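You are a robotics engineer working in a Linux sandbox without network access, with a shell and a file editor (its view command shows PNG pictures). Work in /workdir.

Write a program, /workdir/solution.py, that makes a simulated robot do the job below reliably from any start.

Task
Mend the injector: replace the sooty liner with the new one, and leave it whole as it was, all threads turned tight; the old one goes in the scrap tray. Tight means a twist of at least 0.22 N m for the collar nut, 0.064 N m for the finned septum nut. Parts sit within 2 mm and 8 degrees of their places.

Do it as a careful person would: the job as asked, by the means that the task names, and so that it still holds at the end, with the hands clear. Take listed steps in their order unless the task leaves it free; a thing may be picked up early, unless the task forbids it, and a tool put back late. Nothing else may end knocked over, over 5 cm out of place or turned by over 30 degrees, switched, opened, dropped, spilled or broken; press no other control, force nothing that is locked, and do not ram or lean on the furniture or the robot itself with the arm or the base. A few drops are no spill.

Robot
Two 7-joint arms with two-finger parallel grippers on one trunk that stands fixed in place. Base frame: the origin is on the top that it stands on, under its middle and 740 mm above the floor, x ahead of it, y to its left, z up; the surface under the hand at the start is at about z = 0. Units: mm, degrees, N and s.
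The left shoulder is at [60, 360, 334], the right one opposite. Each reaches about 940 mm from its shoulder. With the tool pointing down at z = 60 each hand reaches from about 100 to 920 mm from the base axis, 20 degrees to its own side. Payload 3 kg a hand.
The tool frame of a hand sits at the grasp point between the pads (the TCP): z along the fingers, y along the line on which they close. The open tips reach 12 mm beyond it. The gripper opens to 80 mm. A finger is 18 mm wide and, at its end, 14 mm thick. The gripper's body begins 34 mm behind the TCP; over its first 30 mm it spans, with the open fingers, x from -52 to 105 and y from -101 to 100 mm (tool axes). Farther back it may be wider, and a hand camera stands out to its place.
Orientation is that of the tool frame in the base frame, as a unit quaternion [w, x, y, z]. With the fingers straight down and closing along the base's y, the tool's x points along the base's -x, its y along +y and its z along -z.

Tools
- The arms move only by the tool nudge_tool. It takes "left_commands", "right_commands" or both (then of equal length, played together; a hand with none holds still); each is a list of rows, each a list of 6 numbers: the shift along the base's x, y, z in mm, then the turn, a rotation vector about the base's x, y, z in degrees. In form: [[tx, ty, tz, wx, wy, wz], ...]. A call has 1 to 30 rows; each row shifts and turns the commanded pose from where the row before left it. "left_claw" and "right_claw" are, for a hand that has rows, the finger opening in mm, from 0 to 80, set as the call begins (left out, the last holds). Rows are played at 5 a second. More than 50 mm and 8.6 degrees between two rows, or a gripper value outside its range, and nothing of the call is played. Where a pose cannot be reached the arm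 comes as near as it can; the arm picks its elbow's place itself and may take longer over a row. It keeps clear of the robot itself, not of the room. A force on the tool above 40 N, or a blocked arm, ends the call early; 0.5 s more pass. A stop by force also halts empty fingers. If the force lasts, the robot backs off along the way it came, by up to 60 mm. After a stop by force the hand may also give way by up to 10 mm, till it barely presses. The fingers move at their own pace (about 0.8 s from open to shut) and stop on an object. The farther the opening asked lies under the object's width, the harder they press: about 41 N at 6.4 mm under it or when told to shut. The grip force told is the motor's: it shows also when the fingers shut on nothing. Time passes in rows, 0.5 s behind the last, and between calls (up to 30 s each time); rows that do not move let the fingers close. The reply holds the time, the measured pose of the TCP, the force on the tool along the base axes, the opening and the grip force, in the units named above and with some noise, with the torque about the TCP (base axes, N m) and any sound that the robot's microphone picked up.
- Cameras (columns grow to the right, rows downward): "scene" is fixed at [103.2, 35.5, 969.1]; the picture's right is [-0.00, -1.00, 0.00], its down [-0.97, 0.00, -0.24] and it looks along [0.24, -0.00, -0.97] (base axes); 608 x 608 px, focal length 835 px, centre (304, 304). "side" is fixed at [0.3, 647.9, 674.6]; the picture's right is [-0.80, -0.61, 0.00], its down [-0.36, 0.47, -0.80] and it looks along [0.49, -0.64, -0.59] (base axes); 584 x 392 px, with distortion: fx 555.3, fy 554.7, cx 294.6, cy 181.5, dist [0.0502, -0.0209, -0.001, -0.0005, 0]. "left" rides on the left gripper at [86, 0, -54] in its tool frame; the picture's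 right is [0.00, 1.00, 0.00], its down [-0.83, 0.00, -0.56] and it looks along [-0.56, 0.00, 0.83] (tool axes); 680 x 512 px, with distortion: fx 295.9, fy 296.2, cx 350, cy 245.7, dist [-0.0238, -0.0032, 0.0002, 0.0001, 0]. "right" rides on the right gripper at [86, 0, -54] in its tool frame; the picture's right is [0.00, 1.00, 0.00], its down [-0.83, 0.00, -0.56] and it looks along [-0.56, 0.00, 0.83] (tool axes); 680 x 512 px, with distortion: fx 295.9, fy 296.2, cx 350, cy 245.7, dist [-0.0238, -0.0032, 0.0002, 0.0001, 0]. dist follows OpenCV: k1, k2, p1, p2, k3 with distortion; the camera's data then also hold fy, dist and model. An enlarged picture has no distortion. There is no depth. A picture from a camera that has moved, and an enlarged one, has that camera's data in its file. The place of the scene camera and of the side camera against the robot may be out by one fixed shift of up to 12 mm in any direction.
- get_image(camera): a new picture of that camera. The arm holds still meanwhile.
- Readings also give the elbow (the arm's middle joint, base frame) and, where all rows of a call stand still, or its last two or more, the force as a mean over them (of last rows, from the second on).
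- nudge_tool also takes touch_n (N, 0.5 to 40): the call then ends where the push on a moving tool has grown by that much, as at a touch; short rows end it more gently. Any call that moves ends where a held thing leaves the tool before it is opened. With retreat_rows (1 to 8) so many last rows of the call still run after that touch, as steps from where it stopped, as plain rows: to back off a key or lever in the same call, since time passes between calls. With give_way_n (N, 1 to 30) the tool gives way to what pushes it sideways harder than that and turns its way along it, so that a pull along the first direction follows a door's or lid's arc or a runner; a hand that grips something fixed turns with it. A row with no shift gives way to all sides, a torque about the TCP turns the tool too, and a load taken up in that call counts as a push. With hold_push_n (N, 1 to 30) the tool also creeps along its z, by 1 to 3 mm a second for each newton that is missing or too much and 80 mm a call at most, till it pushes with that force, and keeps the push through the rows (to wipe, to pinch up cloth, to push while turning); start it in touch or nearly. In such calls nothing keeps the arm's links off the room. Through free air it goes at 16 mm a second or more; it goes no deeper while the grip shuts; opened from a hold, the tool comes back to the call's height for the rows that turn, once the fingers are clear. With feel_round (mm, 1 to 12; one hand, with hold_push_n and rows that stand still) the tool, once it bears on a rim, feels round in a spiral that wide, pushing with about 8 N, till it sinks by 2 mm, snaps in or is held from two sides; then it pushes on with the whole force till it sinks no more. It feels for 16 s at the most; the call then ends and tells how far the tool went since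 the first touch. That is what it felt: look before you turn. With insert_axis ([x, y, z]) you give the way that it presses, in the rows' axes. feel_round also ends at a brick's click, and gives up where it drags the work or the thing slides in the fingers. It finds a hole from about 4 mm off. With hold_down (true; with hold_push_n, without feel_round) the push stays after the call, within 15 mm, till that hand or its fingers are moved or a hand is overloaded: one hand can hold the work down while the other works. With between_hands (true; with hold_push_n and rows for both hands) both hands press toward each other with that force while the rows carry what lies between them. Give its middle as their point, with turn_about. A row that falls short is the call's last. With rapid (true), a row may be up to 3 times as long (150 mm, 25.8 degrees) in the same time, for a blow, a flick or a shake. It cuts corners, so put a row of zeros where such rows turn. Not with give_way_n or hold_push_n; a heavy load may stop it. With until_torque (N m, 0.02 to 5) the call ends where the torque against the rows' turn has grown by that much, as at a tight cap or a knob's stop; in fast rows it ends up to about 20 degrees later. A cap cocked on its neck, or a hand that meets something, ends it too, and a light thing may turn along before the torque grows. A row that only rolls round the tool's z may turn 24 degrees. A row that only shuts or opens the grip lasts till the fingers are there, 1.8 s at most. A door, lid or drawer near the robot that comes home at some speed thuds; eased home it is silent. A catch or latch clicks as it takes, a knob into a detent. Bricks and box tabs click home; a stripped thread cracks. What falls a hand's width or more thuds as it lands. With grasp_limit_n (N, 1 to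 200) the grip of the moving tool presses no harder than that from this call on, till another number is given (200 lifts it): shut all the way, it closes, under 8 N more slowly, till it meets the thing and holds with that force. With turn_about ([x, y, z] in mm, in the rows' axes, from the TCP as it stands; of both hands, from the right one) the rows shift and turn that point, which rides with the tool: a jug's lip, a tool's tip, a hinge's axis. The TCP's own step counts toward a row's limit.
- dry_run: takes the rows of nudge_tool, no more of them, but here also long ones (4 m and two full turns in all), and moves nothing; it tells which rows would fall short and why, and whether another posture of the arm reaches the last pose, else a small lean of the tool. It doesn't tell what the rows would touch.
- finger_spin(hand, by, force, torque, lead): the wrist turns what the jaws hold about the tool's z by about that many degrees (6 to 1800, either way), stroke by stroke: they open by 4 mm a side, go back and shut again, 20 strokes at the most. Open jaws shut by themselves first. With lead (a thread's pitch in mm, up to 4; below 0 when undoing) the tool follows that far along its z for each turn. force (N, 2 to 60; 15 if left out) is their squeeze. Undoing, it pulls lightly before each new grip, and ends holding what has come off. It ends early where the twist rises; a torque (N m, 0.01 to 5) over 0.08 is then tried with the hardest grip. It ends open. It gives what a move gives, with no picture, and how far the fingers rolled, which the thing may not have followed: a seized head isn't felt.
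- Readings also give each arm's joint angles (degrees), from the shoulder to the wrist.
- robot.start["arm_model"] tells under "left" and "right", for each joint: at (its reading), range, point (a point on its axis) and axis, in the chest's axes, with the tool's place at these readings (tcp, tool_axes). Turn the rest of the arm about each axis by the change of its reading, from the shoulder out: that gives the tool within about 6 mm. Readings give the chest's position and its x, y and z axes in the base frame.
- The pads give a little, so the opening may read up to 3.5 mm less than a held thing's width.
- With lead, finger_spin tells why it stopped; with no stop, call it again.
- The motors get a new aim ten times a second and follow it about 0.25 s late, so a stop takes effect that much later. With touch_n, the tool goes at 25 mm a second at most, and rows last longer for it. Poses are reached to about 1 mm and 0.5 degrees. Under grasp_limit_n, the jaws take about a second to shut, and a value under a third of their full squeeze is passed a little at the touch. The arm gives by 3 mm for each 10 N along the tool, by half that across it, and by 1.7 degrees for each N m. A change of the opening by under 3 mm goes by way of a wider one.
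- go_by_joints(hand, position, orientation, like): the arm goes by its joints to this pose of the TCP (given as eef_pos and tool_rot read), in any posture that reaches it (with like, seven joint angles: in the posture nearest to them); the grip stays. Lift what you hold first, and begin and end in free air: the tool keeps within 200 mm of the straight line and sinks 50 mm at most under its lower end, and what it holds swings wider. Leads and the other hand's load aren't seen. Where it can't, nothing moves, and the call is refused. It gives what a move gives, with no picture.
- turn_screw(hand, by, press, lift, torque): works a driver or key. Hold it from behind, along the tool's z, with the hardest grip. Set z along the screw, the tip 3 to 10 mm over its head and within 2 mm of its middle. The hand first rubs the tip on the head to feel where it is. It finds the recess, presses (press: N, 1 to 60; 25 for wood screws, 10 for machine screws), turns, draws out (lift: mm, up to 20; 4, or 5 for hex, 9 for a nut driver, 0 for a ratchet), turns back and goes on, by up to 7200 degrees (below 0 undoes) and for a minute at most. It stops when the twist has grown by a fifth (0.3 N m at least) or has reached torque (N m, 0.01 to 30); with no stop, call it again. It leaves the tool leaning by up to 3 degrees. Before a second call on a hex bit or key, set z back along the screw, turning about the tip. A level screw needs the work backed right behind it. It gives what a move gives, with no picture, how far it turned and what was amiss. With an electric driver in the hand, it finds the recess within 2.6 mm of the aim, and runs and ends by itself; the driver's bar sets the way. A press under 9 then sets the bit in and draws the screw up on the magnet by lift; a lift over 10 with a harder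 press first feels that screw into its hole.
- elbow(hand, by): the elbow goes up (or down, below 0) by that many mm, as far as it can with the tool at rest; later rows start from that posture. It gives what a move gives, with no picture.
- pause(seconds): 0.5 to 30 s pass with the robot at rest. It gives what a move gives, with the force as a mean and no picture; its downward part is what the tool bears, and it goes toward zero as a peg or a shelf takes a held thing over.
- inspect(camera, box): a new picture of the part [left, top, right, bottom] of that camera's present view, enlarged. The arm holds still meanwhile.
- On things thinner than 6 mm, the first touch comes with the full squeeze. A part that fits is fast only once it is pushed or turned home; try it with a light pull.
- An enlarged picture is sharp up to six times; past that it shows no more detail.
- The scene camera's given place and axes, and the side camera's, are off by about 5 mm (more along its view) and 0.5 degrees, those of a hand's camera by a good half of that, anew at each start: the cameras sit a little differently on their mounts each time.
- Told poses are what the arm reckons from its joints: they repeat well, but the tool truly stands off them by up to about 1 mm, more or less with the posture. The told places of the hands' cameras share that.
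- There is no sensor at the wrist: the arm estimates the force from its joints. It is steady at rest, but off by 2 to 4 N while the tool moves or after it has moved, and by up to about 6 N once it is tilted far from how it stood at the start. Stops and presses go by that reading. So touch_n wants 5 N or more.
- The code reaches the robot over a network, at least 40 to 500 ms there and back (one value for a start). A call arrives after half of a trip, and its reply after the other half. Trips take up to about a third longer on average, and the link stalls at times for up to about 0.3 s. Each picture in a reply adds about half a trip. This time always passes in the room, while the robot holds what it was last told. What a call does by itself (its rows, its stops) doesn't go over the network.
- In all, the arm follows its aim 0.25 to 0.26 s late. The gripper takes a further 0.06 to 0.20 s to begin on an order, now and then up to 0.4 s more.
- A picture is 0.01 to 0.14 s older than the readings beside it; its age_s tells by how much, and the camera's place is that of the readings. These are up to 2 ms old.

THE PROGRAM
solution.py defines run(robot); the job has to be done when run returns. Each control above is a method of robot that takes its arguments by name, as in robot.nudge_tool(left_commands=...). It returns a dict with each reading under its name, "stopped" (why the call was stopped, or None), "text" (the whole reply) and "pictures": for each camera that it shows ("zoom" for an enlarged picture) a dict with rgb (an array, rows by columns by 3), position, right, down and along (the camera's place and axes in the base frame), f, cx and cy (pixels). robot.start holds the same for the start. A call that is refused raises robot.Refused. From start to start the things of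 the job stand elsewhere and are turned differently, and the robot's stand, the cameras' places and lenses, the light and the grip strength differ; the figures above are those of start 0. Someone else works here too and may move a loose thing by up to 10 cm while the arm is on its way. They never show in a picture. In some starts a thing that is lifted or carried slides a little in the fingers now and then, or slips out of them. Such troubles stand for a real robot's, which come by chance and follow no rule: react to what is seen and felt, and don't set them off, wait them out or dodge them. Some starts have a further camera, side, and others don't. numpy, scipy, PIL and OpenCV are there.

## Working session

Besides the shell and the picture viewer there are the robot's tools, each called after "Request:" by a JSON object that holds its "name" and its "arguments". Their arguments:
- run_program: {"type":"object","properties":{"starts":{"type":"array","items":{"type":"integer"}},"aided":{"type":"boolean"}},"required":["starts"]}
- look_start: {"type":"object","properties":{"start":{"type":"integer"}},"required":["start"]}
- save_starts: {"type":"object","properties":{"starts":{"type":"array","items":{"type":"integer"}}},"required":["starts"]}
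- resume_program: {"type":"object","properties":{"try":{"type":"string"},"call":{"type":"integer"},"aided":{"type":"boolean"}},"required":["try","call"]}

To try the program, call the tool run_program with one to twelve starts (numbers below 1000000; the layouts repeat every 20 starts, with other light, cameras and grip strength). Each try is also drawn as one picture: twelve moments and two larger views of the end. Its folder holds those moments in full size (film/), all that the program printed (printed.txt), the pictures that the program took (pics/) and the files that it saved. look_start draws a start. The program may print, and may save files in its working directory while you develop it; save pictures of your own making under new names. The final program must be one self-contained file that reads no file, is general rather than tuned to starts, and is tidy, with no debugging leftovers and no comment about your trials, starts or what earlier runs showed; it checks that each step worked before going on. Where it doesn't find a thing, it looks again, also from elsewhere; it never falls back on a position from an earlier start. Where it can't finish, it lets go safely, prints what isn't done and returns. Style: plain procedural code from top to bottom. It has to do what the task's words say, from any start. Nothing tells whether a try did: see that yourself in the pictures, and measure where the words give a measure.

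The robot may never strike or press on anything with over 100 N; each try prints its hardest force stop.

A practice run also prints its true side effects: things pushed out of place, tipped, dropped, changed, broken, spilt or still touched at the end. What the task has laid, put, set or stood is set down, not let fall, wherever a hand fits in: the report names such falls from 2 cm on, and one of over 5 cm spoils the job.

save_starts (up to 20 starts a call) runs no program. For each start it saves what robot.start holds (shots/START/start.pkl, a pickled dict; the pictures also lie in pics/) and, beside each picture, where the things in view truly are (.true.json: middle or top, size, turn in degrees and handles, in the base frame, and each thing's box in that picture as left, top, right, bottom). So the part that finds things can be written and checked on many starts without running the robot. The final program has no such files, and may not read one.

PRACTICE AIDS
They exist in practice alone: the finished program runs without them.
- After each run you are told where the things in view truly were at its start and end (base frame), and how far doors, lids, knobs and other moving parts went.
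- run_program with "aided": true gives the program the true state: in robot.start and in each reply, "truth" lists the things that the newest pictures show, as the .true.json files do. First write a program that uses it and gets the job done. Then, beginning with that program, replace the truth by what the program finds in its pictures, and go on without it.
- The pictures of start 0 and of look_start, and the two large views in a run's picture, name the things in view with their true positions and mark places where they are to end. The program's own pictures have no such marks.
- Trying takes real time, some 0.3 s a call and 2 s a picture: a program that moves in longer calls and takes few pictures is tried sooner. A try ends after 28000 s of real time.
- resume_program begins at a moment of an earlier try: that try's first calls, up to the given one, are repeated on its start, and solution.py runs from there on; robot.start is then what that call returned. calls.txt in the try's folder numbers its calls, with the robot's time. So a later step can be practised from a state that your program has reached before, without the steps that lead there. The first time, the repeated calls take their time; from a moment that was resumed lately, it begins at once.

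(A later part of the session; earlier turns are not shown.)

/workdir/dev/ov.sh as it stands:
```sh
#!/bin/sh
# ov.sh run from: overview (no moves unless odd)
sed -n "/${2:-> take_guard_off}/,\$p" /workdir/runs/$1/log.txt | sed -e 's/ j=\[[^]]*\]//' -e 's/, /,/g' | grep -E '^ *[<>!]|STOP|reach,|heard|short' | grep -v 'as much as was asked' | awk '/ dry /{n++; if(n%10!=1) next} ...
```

Request:
{"name": "run_program", "arguments": {"starts": [631,620,621,622,624,625,628,630,634,638,651,646]}}

```text
start 631: the program ran to its end; ended at 385 s after 243 calls; force stops 0; side effects: none; picture: runs/046_start631/film.png
truly, at the start (base frame, mm): injector base middle [198.0, -42.0, 42.0], turned -123.0 degrees; liner middle [234.0, 130.0, 47.0], turned -91.0 degrees; collar nut middle [198.0, -42.0, 83.0], turned -123.0 degrees; finned septum nut middle [198.0, -42.0, 123.0], turned -123.0 degrees; heat guard middle [198.0, -42.0, 77.0], turned -123.0 degrees; scrap tray top [234.0, -248.0, 4.0], turned -79.0 degrees; injector leaflet middle [502.0, -107.0, 133.0], turned -84.0 degrees; purple glove carton middle [530.0, -435.0, 35.0], turned -96.0 degrees; green wipes box middle [530.0, 335.0, 40.0], turned -82.0 degrees; scrap tray middle [234.0, -248.0, 11.0], turned -79.0 degrees
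truly, at the end (base frame, mm): injector base middle [197.0, -42.0, 42.0], turned -123.0 degrees; liner middle [198.0, -42.0, 61.0], turned -101.0 degrees; collar nut middle [197.0, -42.0, 83.0], turned -105.0 degrees; finned septum nut middle [198.0, -42.0, 123.0], turned -123.0 degrees; heat guard middle [197.0, -42.0, 77.0], turned -122.0 degrees; sooty liner middle [234.0, -248.0, 8.0], turned -179.0 degrees; scrap tray top [234.0, -249.0, 4.0], turned -79.0 degrees; new liner stand middle [225.0, 130.0, 21.0], turned -91.0 degrees; scrap tray middle [234.0, -249.0, 11.0], turned -79.0 degrees; injector leaflet middle [502.0, -107.0, 133.0], turned -84.0 degrees; green wipes box middle [530.0, 335.0, 40.0], turned -82.0 degrees
The injector is mended.

start 620: the program ran to its end; ended at 407 s after 243 calls; force stops 0; side effects: none; picture: runs/046_start620/film.png
truly, at the start (base frame, mm): injector base middle [385.0, 111.0, 42.0], turned -110.0 degrees; liner middle [348.0, 290.0, 47.0], turned -90.0 degrees; injector head middle [385.0, 111.0, 102.0], turned -110.0 degrees; collar nut middle [385.0, 111.0, 83.0], turned -110.0 degrees; finned septum nut middle [385.0, 111.0, 123.0], turned -110.0 degrees; heat guard middle [385.0, 111.0, 77.0], turned -110.0 degrees; scrap tray top [327.0, -129.0, 4.0], turned -74.0 degrees; green wipes box middle [630.0, 485.0, 40.0], turned -82.0 degrees; injector leaflet middle [601.0, 98.0, 133.0], turned -83.0 degrees; scrap tray middle [327.0, -129.0, 11.0], turned -74.0 degrees; new liner stand middle [340.0, 290.0, 21.0], turned -90.0 degrees; purple glove carton middle [630.0, -285.0, 35.0], turned -96.0 degrees
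truly, at the end (base frame, mm): injector base middle [384.0, 111.0, 42.0], turned -111.0 degrees; liner middle [384.0, 111.0, 61.0], turned -104.0 degrees; collar nut middle [384.0, 111.0, 83.0], turned -102.0 degrees; finned septum nut middle [385.0, 111.0, 123.0], turned -112.0 degrees; heat guard middle [384.0, 111.0, 77.0], turned -110.0 degrees; scrap tray top [328.0, -131.0, 4.0], turned -74.0 degrees; injector leaflet middle [601.0, 98.0, 133.0], turned -83.0 degrees; new liner stand middle [341.0, 290.0, 21.0], turned -90.0 degrees; scrap tray middle [328.0, -131.0, 11.0], turned -74.0 degrees; green wipes box middle [630.0, 485.0, 40.0], turned -82.0 degrees
The injector is mended.

start 621: the program ran to its end; ended at 356 s after 243 calls; force stops 0; side effects: none; picture: runs/046_start621/film.png
truly, at the start (base frame, mm): injector base middle [240.0, 44.0, 42.0], turned -70.0 degrees; liner middle [331.0, 220.0, 47.0], turned -88.0 degrees; collar nut middle [240.0, 44.0, 83.0], turned -70.0 degrees; finned septum nut middle [240.0, 44.0, 123.0], turned -70.0 degrees; heat guard middle [240.0, 44.0, 77.0], turned -70.0 degrees; scrap tray top [322.0, -175.0, 4.0], turned -122.0 degrees; purple glove carton middle [630.0, -335.0, 35.0], turned -96.0 degrees; injector leaflet middle [593.0, 50.0, 133.0], turned -101.0 degrees; new liner stand middle [323.0, 220.0, 21.0], turned -88.0 degrees; scrap tray middle [322.0, -175.0, 11.0], turned -122.0 degrees; green wipes box middle [630.0, 435.0, 40.0], turned -82.0 degrees
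truly, at the end (base frame, mm): injector base middle [240.0, 43.0, 42.0], turned -70.0 degrees; liner middle [239.0, 44.0, 61.0], turned -85.0 degrees; collar nut middle [240.0, 43.0, 83.0], turned -48.0 degrees; finned septum nut middle [239.0, 43.0, 123.0], turned -71.0 degrees; heat guard middle [240.0, 43.0, 77.0], turned -71.0 degrees; sooty liner middle [325.0, -172.0, 8.0], turned -33.0 degrees; scrap tray top [321.0, -177.0, 4.0], turned -122.0 degrees; new liner stand middle [323.0, 220.0, 21.0], turned -88.0 degrees; scrap tray middle [321.0, -177.0, 11.0], turned -122.0 degrees; injector leaflet middle [593.0, 50.0, 133.0], turned -101.0 degrees; green wipes box middle [630.0, 435.0, 40.0], turned -82.0 degrees
The injector is mended.

start 622: the program ran to its end; ended at 460 s after 243 calls; force stops 0; side effects: none; picture: runs/046_start622/film.png
truly, at the start (base frame, mm): injector base middle [276.0, 74.0, 42.0], turned -116.0 degrees; liner middle [294.0, 261.0, 47.0], turned -77.0 degrees; collar nut middle [276.0, 74.0, 83.0], turned -116.0 degrees; finned septum nut middle [276.0, 74.0, 123.0], turned -116.0 degrees; heat guard middle [276.0, 74.0, 77.0], turned -116.0 degrees; scrap tray top [266.0, -115.0, 4.0], turned -101.0 degrees; injector leaflet middle [571.0, 119.0, 133.0], turned -88.0 degrees; purple glove carton middle [580.0, -285.0, 35.0], turned -96.0 degrees; green wipes box middle [580.0, 485.0, 40.0], turned -82.0 degrees; new liner stand middle [286.0, 259.0, 21.0], turned -77.0 degrees
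truly, at the end (base frame, mm): injector base middle [276.0, 74.0, 42.0], turned -116.0 degrees; liner middle [276.0, 74.0, 61.0], turned -84.0 degrees; collar nut middle [276.0, 74.0, 83.0], turned -106.0 degrees; finned septum nut middle [276.0, 74.0, 123.0], turned -117.0 degrees; heat guard middle [276.0, 74.0, 77.0], turned -117.0 degrees; sooty liner middle [266.0, -111.0, 8.0], turned -14.0 degrees; scrap tray top [266.0, -116.0, 4.0], turned -101.0 degrees; new liner stand middle [286.0, 259.0, 21.0], turned -77.0 degrees; scrap tray middle [266.0, -116.0, 11.0], turned -101.0 degrees; injector leaflet middle [571.0, 119.0, 133.0], turned -88.0 degrees; green wipes box middle [580.0, 485.0, 40.0], turned -82.0 degrees
The injector is mended.

start 624: the program ran to its end; ended at 357 s after 243 calls; force stops 0; side effects: none; picture: runs/046_start624/film.png
truly, at the start (base frame, mm): injector base middle [350.0, -13.0, 42.0], turned -65.0 degrees; liner middle [288.0, 182.0, 47.0], turned -89.0 degrees; collar nut middle [350.0, -13.0, 83.0], turned -65.0 degrees; finned septum nut middle [350.0, -13.0, 123.0], turned -65.0 degrees; heat guard middle [350.0, -13.0, 77.0], turned -65.0 degrees; scrap tray top [269.0, -203.0, 4.0], turned -96.0 degrees; injector leaflet middle [569.0, 13.0, 133.0], turned -93.0 degrees; purple glove carton middle [580.0, -385.0, 35.0], turned -96.0 degrees; green wipes box middle [580.0, 385.0, 40.0], turned -82.0 degrees; scrap tray middle [269.0, -203.0, 11.0], turned -96.0 degrees; new liner stand middle [280.0, 182.0, 21.0], turned -89.0 degrees
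truly, at the end (base frame, mm): injector base middle [349.0, -13.0, 42.0], turned -65.0 degrees; liner middle [349.0, -13.0, 61.0], turned -108.0 degrees; collar nut middle [349.0, -13.0, 83.0], turned -61.0 degrees; finned septum nut middle [349.0, -13.0, 123.0], turned -67.0 degrees; heat guard middle [349.0, -13.0, 77.0], turned -66.0 degrees; sooty liner middle [268.0, -203.0, 8.0], turned -7.0 degrees; scrap tray top [269.0, -205.0, 4.0], turned -96.0 degrees; injector leaflet middle [569.0, 13.0, 133.0], turned -93.0 degrees; new liner stand middle [279.0, 182.0, 21.0], turned -89.0 degrees; scrap tray middle [269.0, -205.0, 11.0], turned -96.0 degrees; green wipes box middle [580.0, 385.0, 40.0], turned -82.0 degrees
The injector is mended.

start 625: the program ran to its end; ended at 387 s after 243 calls; force stops 0; side effects: none; picture: runs/046_start625/film.png
truly, at the start (base frame, mm): injector base middle [332.0, -74.0, 42.0], turned -49.0 degrees; liner middle [339.0, 118.0, 47.0], turned -74.0 degrees; collar nut middle [332.0, -74.0, 83.0], turned -49.0 degrees; finned septum nut middle [332.0, -74.0, 123.0], turned -49.0 degrees; heat guard middle [332.0, -74.0, 77.0], turned -49.0 degrees; scrap tray top [348.0, -262.0, 4.0], turned -103.0 degrees; injector leaflet middle [604.0, -18.0, 133.0], turned -86.0 degrees; scrap tray middle [348.0, -262.0, 11.0], turned -103.0 degrees; purple glove carton middle [630.0, -435.0, 35.0], turned -96.0 degrees; new liner stand middle [331.0, 116.0, 21.0], turned -74.0 degrees
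truly, at the end (base frame, mm): injector base middle [331.0, -74.0, 42.0], turned -50.0 degrees; liner middle [331.0, -74.0, 61.0], turned -89.0 degrees; collar nut middle [331.0, -74.0, 83.0], turned -39.0 degrees; finned septum nut middle [331.0, -73.0, 123.0], turned -51.0 degrees; heat guard middle [331.0, -74.0, 77.0], turned -50.0 degrees; sooty liner middle [348.0, -258.0, 8.0], turned -12.0 degrees; scrap tray top [347.0, -265.0, 4.0], turned -103.0 degrees; new liner stand middle [331.0, 116.0, 21.0], turned -74.0 degrees; scrap tray middle [347.0, -265.0, 11.0], turned -103.0 degrees; injector leaflet middle [604.0, -18.0, 133.0], turned -86.0 degrees; centrifuge stop key middle [501.0, 754.0, 166.0], slid to -0.0 (shut 0.0, open 2.0); centrifuge start key middle [501.0, 794.0, 166.0], slid to -0.0 (shut 0.0, open 2.0)
truly, parts that move: centrifuge stop key slides from 0 (shut) to 2 (open) mm: -0 at the start, -0 to -0 on the way, -0 at the end; centrifuge start key slides from 0 (shut) to 2 (open) mm: -0 at the start, -0 to -0 on the way, -0 at the end
The injector is mended.

start 628: the program ran to its end; ended at 456 s after 261 calls; force stops 0; side effects: none; picture: runs/046_start628/film.png
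truly, at the start (base frame, mm): injector base middle [284.0, 65.0, 42.0], turned -150.0 degrees; liner middle [353.0, 262.0, 47.0], turned -63.0 degrees; collar nut middle [284.0, 65.0, 83.0], turned -150.0 degrees; finned septum nut middle [284.0, 65.0, 123.0], turned -150.0 degrees; heat guard middle [284.0, 65.0, 77.0], turned -150.0 degrees; scrap tray top [345.0, -124.0, 4.0], turned -109.0 degrees; injector leaflet middle [621.0, 173.0, 133.0], turned -90.0 degrees; purple glove carton middle [630.0, -285.0, 35.0], turned -96.0 degrees; scrap tray middle [345.0, -124.0, 11.0], turned -109.0 degrees; green wipes box middle [630.0, 485.0, 40.0], turned -82.0 degrees; new liner stand middle [346.0, 259.0, 21.0], turned -63.0 degrees
truly, at the end (base frame, mm): injector base middle [283.0, 65.0, 42.0], turned -149.0 degrees; liner middle [283.0, 65.0, 61.0], turned -66.0 degrees; collar nut middle [283.0, 65.0, 83.0], turned -140.0 degrees; finned septum nut middle [282.0, 65.0, 123.0], turned -150.0 degrees; heat guard middle [283.0, 65.0, 77.0], turned -147.0 degrees; sooty liner middle [345.0, -120.0, 8.0], turned 162.0 degrees; scrap tray top [344.0, -127.0, 4.0], turned -109.0 degrees; scrap tray middle [344.0, -127.0, 11.0], turned -109.0 degrees; new liner stand middle [345.0, 259.0, 21.0], turned -63.0 degrees; injector leaflet middle [621.0, 173.0, 133.0], turned -90.0 degrees; green wipes box middle [630.0, 485.0, 40.0], turned -82.0 degrees
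The injector is mended.

start 630: the program ran to its end; ended at 367 s after 243 calls; force stops 0; side effects: none; picture: runs/046_start630/film.png
truly, at the start (base frame, mm): injector base middle [309.0, 67.0, 42.0], turned -60.0 degrees; liner middle [298.0, 240.0, 47.0], turned -90.0 degrees; finned septum nut middle [309.0, 67.0, 123.0], turned -60.0 degrees; heat guard middle [309.0, 67.0, 77.0], turned -60.0 degrees; scrap tray top [305.0, -121.0, 4.0], turned -97.0 degrees; purple glove carton middle [580.0, -335.0, 35.0], turned -96.0 degrees; injector leaflet middle [565.0, 47.0, 133.0], turned -89.0 degrees; scrap tray middle [305.0, -121.0, 11.0], turned -97.0 degrees; green wipes box middle [580.0, 435.0, 40.0], turned -82.0 degrees; new liner stand middle [290.0, 240.0, 21.0], turned -90.0 degrees
truly, at the end (base frame, mm): injector base middle [309.0, 67.0, 42.0], turned -60.0 degrees; liner middle [308.0, 67.0, 61.0], turned -99.0 degrees; collar nut middle [309.0, 67.0, 83.0], turned -51.0 degrees; finned septum nut middle [308.0, 68.0, 123.0], turned -60.0 degrees; heat guard middle [309.0, 67.0, 77.0], turned -59.0 degrees; sooty liner middle [305.0, -117.0, 8.0], turned -8.0 degrees; scrap tray top [304.0, -124.0, 4.0], turned -97.0 degrees; injector leaflet middle [565.0, 47.0, 133.0], turned -89.0 degrees; new liner stand middle [290.0, 240.0, 21.0], turned -90.0 degrees; scrap tray middle [304.0, -124.0, 11.0], turned -97.0 degrees; green wipes box middle [580.0, 435.0, 40.0], turned -82.0 degrees; centrifuge stop key middle [451.0, 854.0, 166.0], slid to -0.0 (shut 0.0, open 2.0)
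truly, parts that move: centrifuge stop key slides from 0 (shut) to 2 (open) mm: -0 at the start, -0 to -0 on the way, -0 at the end
The injector is mended.

start 634: the program ran to its end; ended at 380 s after 245 calls; force stops 0; side effects: none; picture: runs/046_start634/film.png
truly, at the start (base frame, mm): injector base middle [244.0, 79.0, 42.0], turned -144.0 degrees; finned septum nut middle [244.0, 79.0, 123.0], turned -144.0 degrees; heat guard middle [244.0, 79.0, 77.0], turned -144.0 degrees; scrap tray top [304.0, -191.0, 4.0], turned -81.0 degrees; injector leaflet middle [542.0, 1.0, 133.0], turned -86.0 degrees; green wipes box middle [580.0, 435.0, 40.0], turned -82.0 degrees; purple glove carton middle [580.0, -335.0, 35.0], turned -96.0 degrees; scrap tray middle [304.0, -191.0, 11.0], turned -81.0 degrees; new liner stand middle [290.0, 240.0, 21.0], turned -90.0 degrees
truly, at the end (base frame, mm): injector base middle [243.0, 79.0, 42.0], turned -144.0 degrees; collar nut middle [243.0, 79.0, 83.0], turned -138.0 degrees; finned septum nut middle [243.0, 79.0, 123.0], turned -145.0 degrees; heat guard middle [243.0, 79.0, 77.0], turned -144.0 degrees; scrap tray top [305.0, -193.0, 4.0], turned -81.0 degrees; new liner stand middle [290.0, 240.0, 21.0], turned -90.0 degrees; injector leaflet middle [542.0, 1.0, 133.0], turned -86.0 degrees; scrap tray middle [305.0, -193.0, 11.0], turned -81.0 degrees; green wipes box middle [580.0, 435.0, 40.0], turned -82.0 degrees; centrifuge stop key middle [451.0, 854.0, 166.0], slid to -0.0 (shut 0.0, open 2.0)
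truly, parts that move: white mailer right inner wall turns from 90 (shut) to 0 (open) degrees: 0 at the start, 0 to 0 on the way, 0 at the end; centrifuge stop key slides from 0 (shut) to 2 (open) mm: -0 at the start, -0 to -0 on the way, -0 at the end
The injector is mended.

start 638: the program ran to its end; ended at 387 s after 246 calls; force stops 0; side effects: none; picture: runs/046_start638/film.png
truly, at the start (base frame, mm): injector base middle [208.0, 62.0, 42.0], turned -47.0 degrees; liner middle [340.0, 230.0, 47.0], turned -91.0 degrees; finned septum nut middle [208.0, 62.0, 123.0], turned -47.0 degrees; heat guard middle [208.0, 62.0, 77.0], turned -47.0 degrees; scrap tray top [356.0, -148.0, 4.0], turned -70.0 degrees; green wipes box middle [630.0, 435.0, 40.0], turned -82.0 degrees; injector leaflet middle [624.0, -5.0, 133.0], turned -90.0 degrees; purple glove carton middle [630.0, -335.0, 35.0], turned -96.0 degrees; scrap tray middle [356.0, -148.0, 11.0], turned -70.0 degrees; new liner stand middle [332.0, 230.0, 21.0], turned -91.0 degrees
truly, at the end (base frame, mm): injector base middle [208.0, 61.0, 42.0], turned -47.0 degrees; liner middle [208.0, 61.0, 61.0], turned -87.0 degrees; collar nut middle [208.0, 61.0, 83.0], turned -41.0 degrees; finned septum nut middle [209.0, 61.0, 123.0], turned -48.0 degrees; heat guard middle [208.0, 61.0, 77.0], turned -48.0 degrees; sooty liner middle [354.0, -146.0, 8.0], turned 20.0 degrees; scrap tray top [357.0, -151.0, 4.0], turned -70.0 degrees; new liner stand middle [333.0, 230.0, 21.0], turned -91.0 degrees; scrap tray middle [357.0, -151.0, 11.0], turned -70.0 degrees; green wipes box middle [630.0, 435.0, 40.0], turned -82.0 degrees; injector leaflet middle [624.0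, -5.0, 133.0], turned -90.0 degrees
The injector is mended.

start 651: the program ran to its end; ended at 473 s after 243 calls; force stops 0; side effects: none; picture: runs/046_start651/film.png
truly, at the start (base frame, mm): injector base middle [198.0, -42.0, 42.0], turned -123.0 degrees; liner middle [234.0, 130.0, 47.0], turned -91.0 degrees; collar nut middle [198.0, -42.0, 83.0], turned -123.0 degrees; finned septum nut middle [198.0, -42.0, 123.0], turned -123.0 degrees; heat guard middle [198.0, -42.0, 77.0], turned -123.0 degrees; scrap tray top [234.0, -248.0, 4.0], turned -79.0 degrees; injector leaflet middle [502.0, -107.0, 133.0], turned -84.0 degrees; purple glove carton middle [530.0, -435.0, 35.0], turned -96.0 degrees; green wipes box middle [530.0, 335.0, 40.0], turned -82.0 degrees
truly, at the end (base frame, mm): injector base middle [197.0, -42.0, 42.0], turned -122.0 degrees; liner middle [197.0, -42.0, 61.0], turned -97.0 degrees; collar nut middle [197.0, -42.0, 83.0], turned -102.0 degrees; finned septum nut middle [197.0, -42.0, 123.0], turned -124.0 degrees; heat guard middle [197.0, -42.0, 77.0], turned -122.0 degrees; sooty liner middle [234.0, -250.0, 8.0], turned -52.0 degrees; scrap tray top [233.0, -249.0, 4.0], turned -79.0 degrees; new liner stand middle [225.0, 130.0, 21.0], turned -91.0 degrees; scrap tray middle [233.0, -249.0, 11.0], turned -79.0 degrees; injector leaflet middle [502.0, -107.0, 133.0], turned -84.0 degrees; green wipes box middle [530.0, 335.0, 40.0], turned -82.0 degrees
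The injector is mended.

start 646: the program ran to its end; ended at 379 s after 244 calls; force stops 0; side effects: none; picture: runs/046_start646/film.png
truly, at the start (base frame, mm): injector base middle [248.0, 70.0, 42.0], turned -128.0 degrees; liner middle [198.0, 240.0, 47.0], turned -90.0 degrees; finned septum nut middle [248.0, 70.0, 123.0], turned -128.0 degrees; heat guard middle [248.0, 70.0, 77.0], turned -128.0 degrees; scrap tray top [203.0, -150.0, 4.0], turned -86.0 degrees; purple glove carton middle [480.0, -335.0, 35.0], turned -96.0 degrees; injector leaflet middle [464.0, 57.0, 133.0], turned -87.0 degrees; green wipes box middle [480.0, 435.0, 40.0], turned -82.0 degrees
truly, at the end (base frame, mm): injector base middle [248.0, 70.0, 42.0], turned -128.0 degrees; liner middle [247.0, 70.0, 61.0], turned -128.0 degrees; collar nut middle [248.0, 70.0, 83.0], turned -105.0 degrees; finned septum nut middle [247.0, 70.0, 123.0], turned -128.0 degrees; heat guard middle [248.0, 70.0, 77.0], turned -128.0 degrees; sooty liner middle [202.0, -151.0, 8.0], turned -146.0 degrees; scrap tray top [204.0, -152.0, 4.0], turned -86.0 degrees; injector leaflet middle [464.0, 57.0, 133.0], turned -87.0 degrees; new liner stand middle [190.0, 240.0, 21.0], turned -90.0 degrees; scrap tray middle [204.0, -152.0, 11.0], turned -86.0 degrees; green wipes box middle [480.0, 435.0, 40.0], turned -82.0 degrees; centrifuge stop key middle [352.0, 854.0, 166.0], slid to -0.0 (shut 0.0, open 2.0)
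truly, parts that move: centrifuge stop key slides from 0 (shut) to 2 (open) mm: -0 at the start, -0 to -0 on the way, -0 at the end
The injector is mended.
```

```bash
cd /workdir; for f in $(grep -l 'left the tool' runs/*/log.txt); do awk -v f=$f '/^> /{step=$2} /left the tool/{print f, step, $1, $2}' $f; done | head -40; N=70 dev/ov.sh 046_start628 | cut -c1-150
```

```text
runs/012_start113/log.txt  nudge lift
runs/012_start119/log.txt  nudge lift
runs/014_start1/log.txt take_guard_off #37 t=44.6
runs/019_start216/log.txt take_guard_off #33 t=34.9
runs/021_start302/log.txt take #32 t=42.4
runs/021_start304/log.txt take #32 t=40.8
runs/022_start403/log.txt fit_guard #219 t=404.6
runs/022_start407/log.txt fit_guard #219 t=333.0
runs/022_start416/log.txt take_guard_off #35 t=52.3
runs/022_start419/log.txt take_guard_off #33 t=43.4
runs/030_start528/log.txt take_guard_off #108 t=163.2
runs/030_start528/log.txt take_guard_off #157 t=246.8
runs/030_start530/log.txt fit_guard #96 t=125.0
runs/045_start544/log.txt fit_guard #75 t=99.8
runs/045_start547/log.txt take #32 t=38.8
runs/045_start547/log.txt take_guard_off #48 t=62.5
runs/045_start558/log.txt take_guard_off #95 t=110.8
runs/045_start558/log.txt take_guard_off #160 t=207.1
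> take_guard_off
 < find_plate view injector [284.0,67.0] 150 = ([283.0,65.0],31.00)
 < find_opening view nut [283.0,65.0] 131 15 = [282.78,65.26]
 > choose_spot guard
 < choose_spot = ([400.0,130.0],55.24)
 < guard_shows view [282.78,65.26] = True
 > take [282.78,65.26] 104 62.35 50 25
 < take = True
 #33 t=44.3 r [0.0,0.0,102.8,0.0] -> p=[282.4,65.4,207.3] y=61.8 F=[1.0,-0.2,1.2] Tz=-0.15 o=50.4 g=21.2  ['heard: pop']
 > park guard [400.0,130.0] 55.24
  > set_down [400.0,130.0] 64 55.24 50 74
  < set_down = True
 < park = True
> take_head_off
 < find_plate view injector [283.0,65.0] 150 = ([283.0,65.0],31.00)
 < find_opening view nut [283.0,65.0] 131 15 = [283.11,65.17]
 > feel_nut [283.11,65.17] 62.31
 < feel_nut = 97.00
 > stroke 62.31 -70 -30 45 33
 > stroke 62.31 -72 166 16 33
 > stroke 62.31 -72 166 16 33
 > stroke 62.31 -72 166 16 33
 > stroke 62.31 -72 166 16 33
 > stroke 62.31 -72 166 16 33
 > stroke 62.31 -72 166 16 33
 < find_plate view injector [283.0,65.0] 150 = ([282.0,66.0],31.00)
 < find_opening view nut [282.0,66.0] 131 15 = [282.55,64.84]
 > choose_spot head
 < choose_spot = ([440.0,20.0],70.00)
 > take [282.55,64.84] 126 62.35 30 20
 < take = True
 > park head [440.0,20.0] 70.00
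  > set_down [440.0,20.0] 46 70.00 30 51
  < set_down = True
 < park = True
> scrap_old_liner
 < find_plate view injector [282.0,66.0] 150 = ([284.0,68.0],31.00)
 < find_patch view arr [284.0,68.0] 99 15 (15,90) = [282.27,65.08]
 > take [282.27,65.08] 99 62.40 6.30 14
 < take = True
 > lay_in_tray
  < find_plate view tray [341.34,-124.72] 150 = ([343.34,-123.72],71.00)
 < lay_in_tray = True
 > in_tray
  < find_rod view [343.34,-123.72] 50 7 = (0.27,[343.34,-119.72],72.00)
 < in_tray = True
> fit_new_liner
 > fetch_new_liner
  > choose_approach [347.34,261.28] 83.50 139.50 65.18 arr (0,-12,15,-22)
  < choose_approach = (65.18,0)
  < find_plate view stand [347.34,261.28] 150 = ([344.34,260.28],117.00)
  < find_patch view arr [344.34,260.28] 79.50 20 (6,80) = [350.6,260.83]
  < find_band view [344.34,260.28] 86.50 20 = [351.73,263.03]
  > take [351.73,263.03] 85.50 65.18 6.30 16
  < take = True
 < fetch_new_liner = True
 > put_liner_in
  < find_plate view injector [284.0,68.0] 150 = ([283.0,67.0],31.00)
  > liner_in_hand
   < hanging_tip view = (0.55,76.95)
  < liner_in_hand = [0.0,0.55,76.94]
  < find_opening view bore [283.0,67.0] 84 15 = [282.25,65.08]
  > enter [282.74,64.83] 62.42 160.94 8
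  < enter = True
 < find_plate view injector [283.0,67.0] 150 = ([284.0,68.0],31.00)
 < find_patch view arr [284.0,68.0] 93 8 (6,80) = [280.78,62.7]
 < find_band view [284.0,68.0] 100 8 = [281.95,64.88]
> fit_head
 > fetch head 181
  > find_parked head
```

```bash
cd /workdir && N=200 dev/ov.sh 046_start628 "> fit_head" | cut -c1-170; echo; grep -n -B3 -A3 'left the tool' runs/045_start547/log.txt | cut -c1-260 | sed -e 's/ j=\[[^]]*\]//' ; grep -n -B3 -A3 'left the tool' runs/045_start558/log.txt | cut -c1-260 | sed -e 's/ j=\[[^]]*\]//'
```

```text
> fit_head
 > fetch head 181
  > find_parked head
   < find_patch view arr [439.6,20.2] 46 130 (350,1500) = [438.59,19.8]
   < find_opening view nut [438.59,19.8] 51 25 = [439.28,19.93]
  < find_parked = [439.28,19.93]
  > choose_approach [439.28,19.93] 46 116.00 70.00 arr (0)
  < choose_approach = (70.00,0)
  > take [439.28,19.93] 46 70.00 30 20
  < take = True
 < fetch = True
 > put_head_on
  < find_plate view injector [284.0,68.0] 150 = ([283.0,68.0],31.00)
  < find_patch view arr [283.0,68.0] 93 15 (6,80) = [280.7,62.85]
  < find_band view [283.0,68.0] 100 15 = [281.84,65.05]
  > enter [281.84,65.05] 62.35 146 13
  < enter = True
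 < find_plate view injector [283.0,68.0] 150 = ([282.0,66.0],31.00)
 < find_opening view nut [282.0,66.0] 131 15 = [281.83,64.62]
 > seat_keys [281.83,64.62] 62.42
  > feel_nut [281.83,64.62] 62.42
  < feel_nut = 97.20
> tighten_collar
 > stroke 62.42 160 -70 12 33 1
 > stroke 62.42 160 -70 12 33 1
 > stroke 62.42 160 -70 12 33 0
 > stroke 62.42 160 -70 12 33 0
 > spun_tight 62.42 540 26 0.28 1.30
  #201 t=356.2 r [0,0,0,0]{'hand': 'right','by': 540,'force': 26,'torque': 0.3,'lead': 1.3} -> p=[282.8,65.7,99.0] y=115.8 F=[0.4,-1.8,1.2] Tz=-0.17 o=50.5 g=0.1 STOP:t t
 < spun_tight = True
 > stroke 62.42 20 -5 30 33
> tighten_septum_nut
 > spun_tight 62.42 720 8 0.08 1.00
  #208 t=378.1 r [0,0,0,0]{'hand': 'right','by': 720,'force': 8,'torque': 0.1,'lead': 1.0} -> p=[282.4,65.5,126.1] y=79.1 F=[0.4,-1.2,0.9] Tz=-0.04 o=46.5 g=0.1 STOP:t th
 < spun_tight = True
 > stroke 62.42 20 -10 13 30
> fit_guard
 > fetch guard 216
  > find_parked guard
   < find_opening view guard [399.9,129.7] 74 130 = [399.2,130.22]
   < find_opening view guard [399.2,130.22] 74 25 = [398.94,130.01]
  < find_parked = [398.94,130.01]
  > choose_approach [398.94,130.01] 64 139.20 55.24 arr (0)
  < choose_approach = (55.24,0)
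  > take [398.94,130.01] 64 55.24 50 25
  < take = False
 < fetch = False
 < find_plate view injector [282.0,66.0] 150 = ([282.0,65.0],31.00)
 < find_opening view nut [282.0,65.0] 131 15 = [281.46,64.91]
 < guard_shows view [281.46,64.91] = False
 > fetch guard 216
  > find_parked guard
   < find_opening view guard [398.94,130.01] 74 130 = [404.61,76.34]
   < find_opening view guard [404.61,76.34] 74 25 = [404.59,76.3]
  < find_parked = [404.59,76.3]
  > choose_approach [404.59,76.3] 64 165.00 55.24 arr (0)
  < choose_approach = (55.24,0)
  > take [404.59,76.3] 64 55.24 50 25
  < take = True
 < fetch = True
 > put_guard_on
  < find_plate view injector [282.0,65.0] 150 = ([283.0,67.0],31.00)
  < find_opening view nut [283.0,67.0] 131 15 = [281.45,64.9]
  > enter [281.45,64.9] 62.35 195 10
  < enter = True
 < find_plate view injector [283.0,67.0] 150 = ([282.0,65.0],31.00)
 < find_opening view nut [282.0,65.0] 131 15 = [281.42,64.65]
 < guard_shows view [281.42,64.65] = True

50- #30 t=34.5 r [-0.3, 0.5, -2.1, -0.1]{'touch_n': 6} -> p=[327.7, 116.0, 104.2] y=60.7 F=[0.9, 0.7, 2.1] Tz=0.27 o=70.0 g=0.2  
51- #31 t=36.3 r [0.0, 0.0, 0.0, 0.0]{'grasp_limit_n': 25, 'claw': 0} -> p=[327.4, 116.1, 104.2] y=60.7 F=[-0.1, 0.2, 1.7] Tz=0.24 o=49.6 g=24.9  
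52-< take = True
53:#32 t=38.8 r [0.0, 0.0, 102.8, 0.0] -> p=[328.4, 115.5, 207.3] y=60.7 F=[1.2, 0.6, -1.0] Tz=0.05 o=13.9 g=0.1 STOP:row 7 (right hand): the held thing left the tool; the commanded pose is now the ['heard: pop']
54-#33 t=41.1 r [91.6, 104.5, -4.5, -52.5] -> p=[419.4, 220.0, 203.2] y=8.0 F=[0.8, 0.2, 0.9] Tz=0.06 o=0.2 g=0.0  
55-#34 t=42.2 r [0.0, 0.0, 0.0, 0.0]{'claw': 8.2} -> p=[419.9, 219.5, 203.5] y=8.1 F=[1.1, 0.5, -0.4] Tz=0.02 o=8.3 g=0.0  
56-#35 t=44.9 r [0, 0, 0, 0]{'seconds': 2} -> p=[419.9, 219.5, 203.5] y=8.1 F=[1.2, 0.3, -0.1] Tz=0.03 o=8.3 g=0.0  
--
74-  #46 t=58.8 r [-0.5, 0.2, -1.3, 0.1]{'touch_n': 6} -> p=[328.0, 116.4, 104.2] y=60.5 F=[0.8, -0.1, -0.2] Tz=0.28 o=69.9 g=0.0  
75-  #47 t=60.5 r [0.0, 0.0, 0.0, 0.0]{'grasp_limit_n': 25, 'claw': 0} -> p=[328.1, 116.5, 104.4] y=60.5 F=[0.5, 0.0, -0.7] Tz=0.27 o=49.8 g=25.4  
76- < take = True
77: #48 t=62.5 r [0.0, 0.0, 102.6, 0.0] -> p=[327.8, 116.3, 179.6] y=60.7 F=[0.3, 0.4, -0.9] Tz=0.08 o=13.9 g=0.1 STOP:row 7 (right hand): the held thing left the tool; the commanded pose is now the 
78- #49 t=64.0 r [0.0, 0.0, 0.0, 0.0]{'claw': 80} -> p=[328.0, 116.6, 178.5] y=60.5 F=[0.6, 1.3, -0.1] Tz=0.18 o=79.7 g=0.0  
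79- #50 t=64.9 r [0.0, 0.0, 12.5, 0.0] -> p=[327.8, 116.0, 191.8] y=60.7 F=[0.6, 0.3, -0.4] Tz=0.1 o=79.7 g=0.0  
80- #51 t=65.8 r [14.9, 26.1, -0.8, -0.1] -> p=[342.9, 142.7, 190.5] y=60.5 F=[0.9, 0.2, -0.2] Tz=0.19 o=79.7 g=0.0  
187-       #93 t=107.3 r [-0.1, -0.1, -2.2, -0.1]{'touch_n': 6} -> p=[504.5, 127.7, 47.1] y=7.1 F=[0.4, -1.1, 2.0] Tz=-0.03 o=79.8 g=0.0  
188-       #94 t=108.5 r [0.0, 0.0, 0.0, 0.0]{'grasp_limit_n': 25, 'claw': 0} -> p=[504.7, 127.7, 47.4] y=7.0 F=[0.5, -0.6, 1.6] Tz=-0.05 o=73.6 g=22.4  
189-      < take = True
190:      #95 t=110.8 r [0.0, 0.0, 167.6, 0.0] -> p=[505.3, 128.3, 140.5] y=7.0 F=[0.2, 0.0, 2.0] Tz=-0.1 o=43.7 g=0.0 STOP:row 8 (right hand): the held thing left the tool; the commanded pose is now the 
191-      #96 t=112.3 r [0.0, 0.0, 74.5, 0.0] -> p=[504.6, 128.0, 214.0] y=7.0 F=[2.1, -0.8, 0.9] Tz=-0.17 o=9.2 g=0.0  
192-      #97 t=113.7 r [0.0, 0.0, 1.0, 0.0]{'claw': 80} -> p=[504.9, 127.7, 214.8] y=6.9 F=[1.8, -0.9, 2.2] Tz=-0.15 o=80.1 g=0.1  
193-     < transfer = 6.85
--
324-       #158 t=202.4 r [0.4, -0.1, -2.4, 0.3]{'touch_n': 6} -> p=[343.9, 75.7, 30.7] y=120.8 F=[-0.2, -1.7, 0.7] Tz=-0.09 o=69.7 g=0.1  
325-       #159 t=204.3 r [0.0, 0.0, 0.0, 0.0]{'grasp_limit_n': 25, 'claw': 0} -> p=[343.7, 75.3, 30.5] y=120.5 F=[1.4, -2.0, 1.9] Tz=-0.13 o=49.6 g=26.1  
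326-      < take = True
327:      #160 t=207.1 r [0.0, 0.0, 184.5, 0.0] -> p=[344.5, 75.7, 152.6] y=120.9 F=[0.4, -2.1, 1.9] Tz=-0.11 o=19.6 g=0.1 STOP:row 10 (right hand): the held thing left the tool; the commanded pose is now th 
328-      #161 t=208.4 r [0.0, 0.0, 62.4, 0.0] -> p=[344.1, 74.7, 214.1] y=120.8 F=[0.2, -0.2, 1.2] Tz=-0.03 o=0.0 g=34.1  
329-      #162 t=209.6 r [0.0, 0.0, 0.9, -0.0]{'claw': 80} -> p=[344.4, 75.8, 215.8] y=120.7 F=[0.7, -1.2, 0.9] Tz=-0.1 o=79.5 g=0.1  
330-     < transfer = 480.41
```

```bash
cd /workdir && for f in runs/046_start*/log.txt runs/038_start*/log.txt; do awk '/^> /{step=$2} /heard/{match($0,/heard[^\]]*/); print step, substr($0,RSTART,RLENGTH)}' $f; done | sort | uniq -c
```

```text
     24 fit_guard heard: snap'
     24 take_guard_off heard: pop'
```

View /workdir/runs/046_start634/film.png

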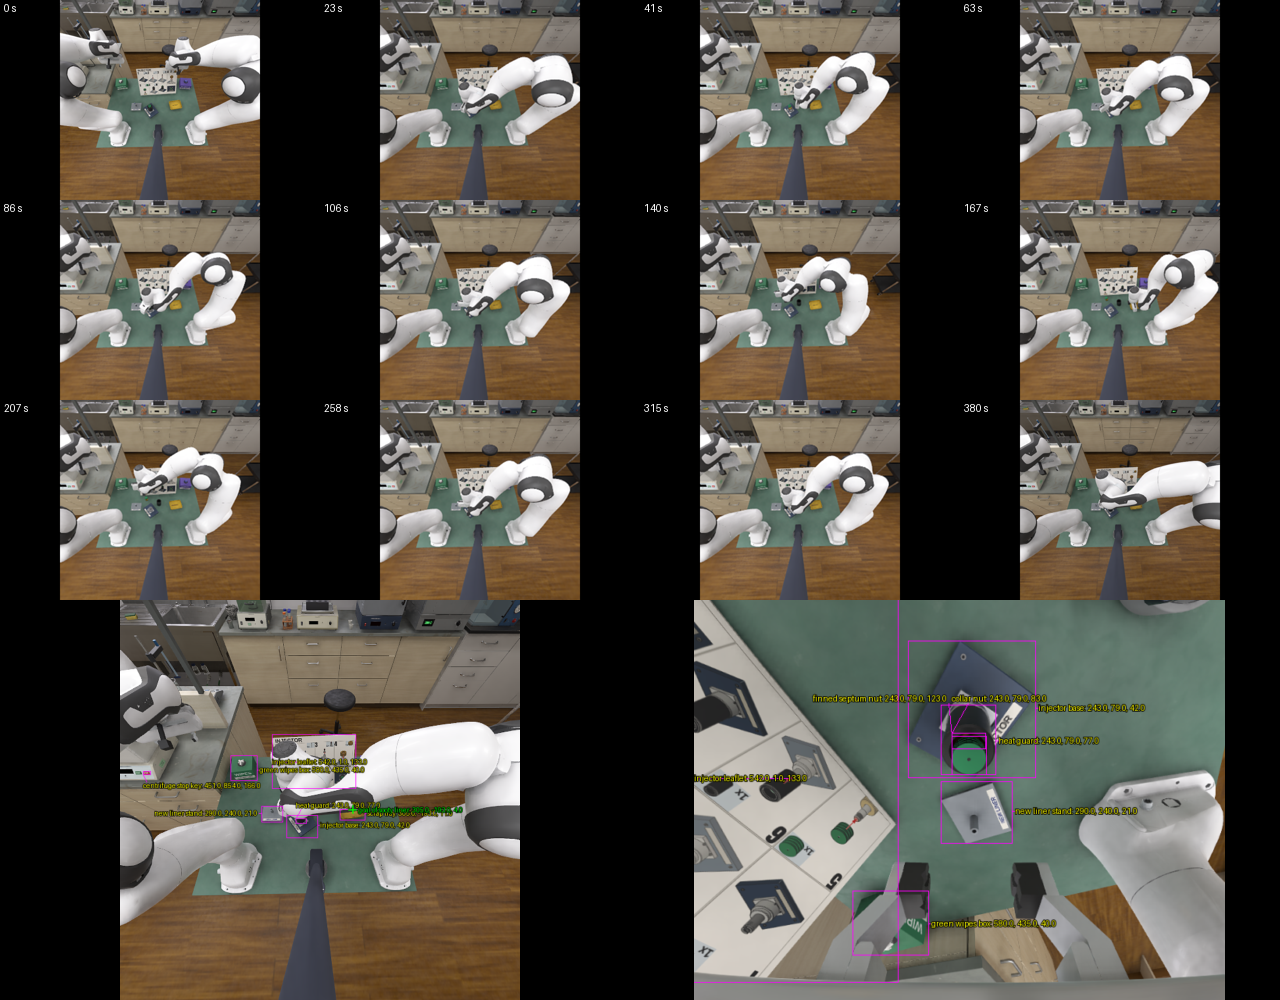

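```bash
cd /workdir; cat dev/t13.py; cat dev/vz.py
```

```text
# coverage of first grips over random lying poses (geometry only)
import sys,time; sys.path.insert(0,'/workdir/dev')
from vz import *
load_src(globals())
def in_reach(ps):
    return all(-115<wrap(angle_of(R.apply([-1,0,0]))-bearing(p[:2])-45)+45<205 for p,R in ps)
rng=np.random.default_rng(0); tot=np.zeros(5); ims=[]
def C(p): return tuple(map(int,((p-MAP_PLACES[0,0])/5*2)))
for s in range(20):
    st,T=shots(s); state['bare']=np.zeros((181,181),bool); v=make_view(st['pictures']['scene']); v['tint']-=mat_tint(v)
    state.update({'hand':'right','parked':{},'failed grips':[],'plates':{n:find_plate(v,n,MAP_MIDDLE,450) for n in ('injector','stand','tray')},'stand top':86.5,'tilt':0,"white": np.zeros(MAP_PLACES.shape[:2], bool)})
    note_bench(v); state['first seen']=[p for p,_ in state['plates'].values()]
    inj=state['plates']['injector'][0]; H=[skyline({},m) for m,_ in ROOMS]; h0=skyline({},0); cnt=np.zeros(5)
    im=cv2.resize(np.dstack([H[2]*.9]*3).astype(np.uint8),None,fx=2,fy=2,interpolation=cv2.INTER_NEAREST)
    n=0
    while n<40:
        p=inj+rng.uniform(70,200)*direction(rng.uniform(0,360)); a=rng.uniform(0,360)
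        pts=np.array([p+u*direction(a)+w*direction(a+90) for u in(-37,0,37) for w in (-15,15)])
        c=np.rint((pts-MAP_PLACES[0,0])/5).astype(int)
        if h0[c[:,1],c[:,0]].max()>0 or min(np.linalg.norm(p-f) for f in FEET)<130: continue
        n+=1; pose=np.r_[p,25,a,0]
        grips=[(turn,0,shift) for shift in (0,23,-23) for turn in (0,180)]
        for tilt in (0,20,-20,40,-40,55):
            grips+=[(turn,tilt,side*np.sign(tilt)*23) for turn,side in ((0,1),(180,-1)) if tilt]+[(turn,tilt,0) for turn in (90,-90)]
        res=4
        for hand in ('right','left'):
            state['hand']=hand
            for k,(m,l) in enumerate(ROOMS):
                if res==4 and any(best_grip([lying_grip(pose,*g)],H[k],l,74 if g[0]%180 else 50) for g in grips): res=k if hand=='right' else 3
        state['hand']='right'; cnt[res]+=1
        cv2.line(im,C(p-30*direction(a)),C(p+30*direction(a)),[(0,255,0),(200,255,0),(255,160,0),(0,200,255),(255,0,0)][res],2)
    print(s,cnt); tot+=cnt; ims.append(im[::-1,::-1].transpose(1,0,2))
print(tot/tot.sum()); grid(ims,5,362)
import pickle,json,glob,numpy as np,cv2
def shots(s):
    st=pickle.load(open(f'/workdir/shots/{s}/start.pkl','rb')); T={}
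    for g in sorted(glob.glob(f'/workdir/shots/{s}/**/*.true.json',recursive=True)):
        A=json.load(open(g)); A=A['things'] if isinstance(A,dict) else A
        for a in A:
            if a['name'] not in T or 'centre' in a: T[a['name']]=a
    return st,T
def xy(T,n): t=T[n]; return np.array(t.get('centre',t.get('top')),float)[:2]
def logs(d):
    L=pickle.load(open(d+'/log.pkl','rb'))
    for e in L: e['pic']['rgb']=cv2.imdecode(e['pic']['png'],1)[:,:,::-1].copy()
    return L
def grid(ims,cols,w=None,out='/workdir/pics/a.png'):
    w=w or ims[0].shape[1]; h=int(w*ims[0].shape[0]/ims[0].shape[1]); o=[]
    for m in ims:
        m=np.clip(m,0,255).astype(np.uint8)
        if m.ndim==2: m=np.dstack([m]*3)
        o.append(cv2.resize(m,(w,h),interpolation=cv2.INTER_AREA))
    while len(o)%cols: o.append(o[0]*0)
    cv2.imwrite(out,np.vstack([np.hstack(o[i:i+cols]) for i in range(0,len(o),cols)])[:,:,::-1])
def load_src(g):
    exec(''.join(open(f).read() for f in sorted(glob.glob('/workdir/src/*.py'))),g)
def view_of(g,e):
    """rebuild the view that look() gave for a log entry"""
    st=g['state']; st['hand']=e['hand']; st['reading']=e['reading']
    v=g['make_view'](e['pic']); cam=e['camera']
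    v['tint']-=e['mats'][cam] if cam in e['mats'] else g['mat_tint'](v)
    if cam in e['err']:
        sh,tu=e['err'][cam]; A=g['attitude']()
        v['position']+=A.apply(sh); v['axes']=g['Rotation'].from_rotvec(A.apply(tu),degrees=True).apply(v['axes'])
    return v
```

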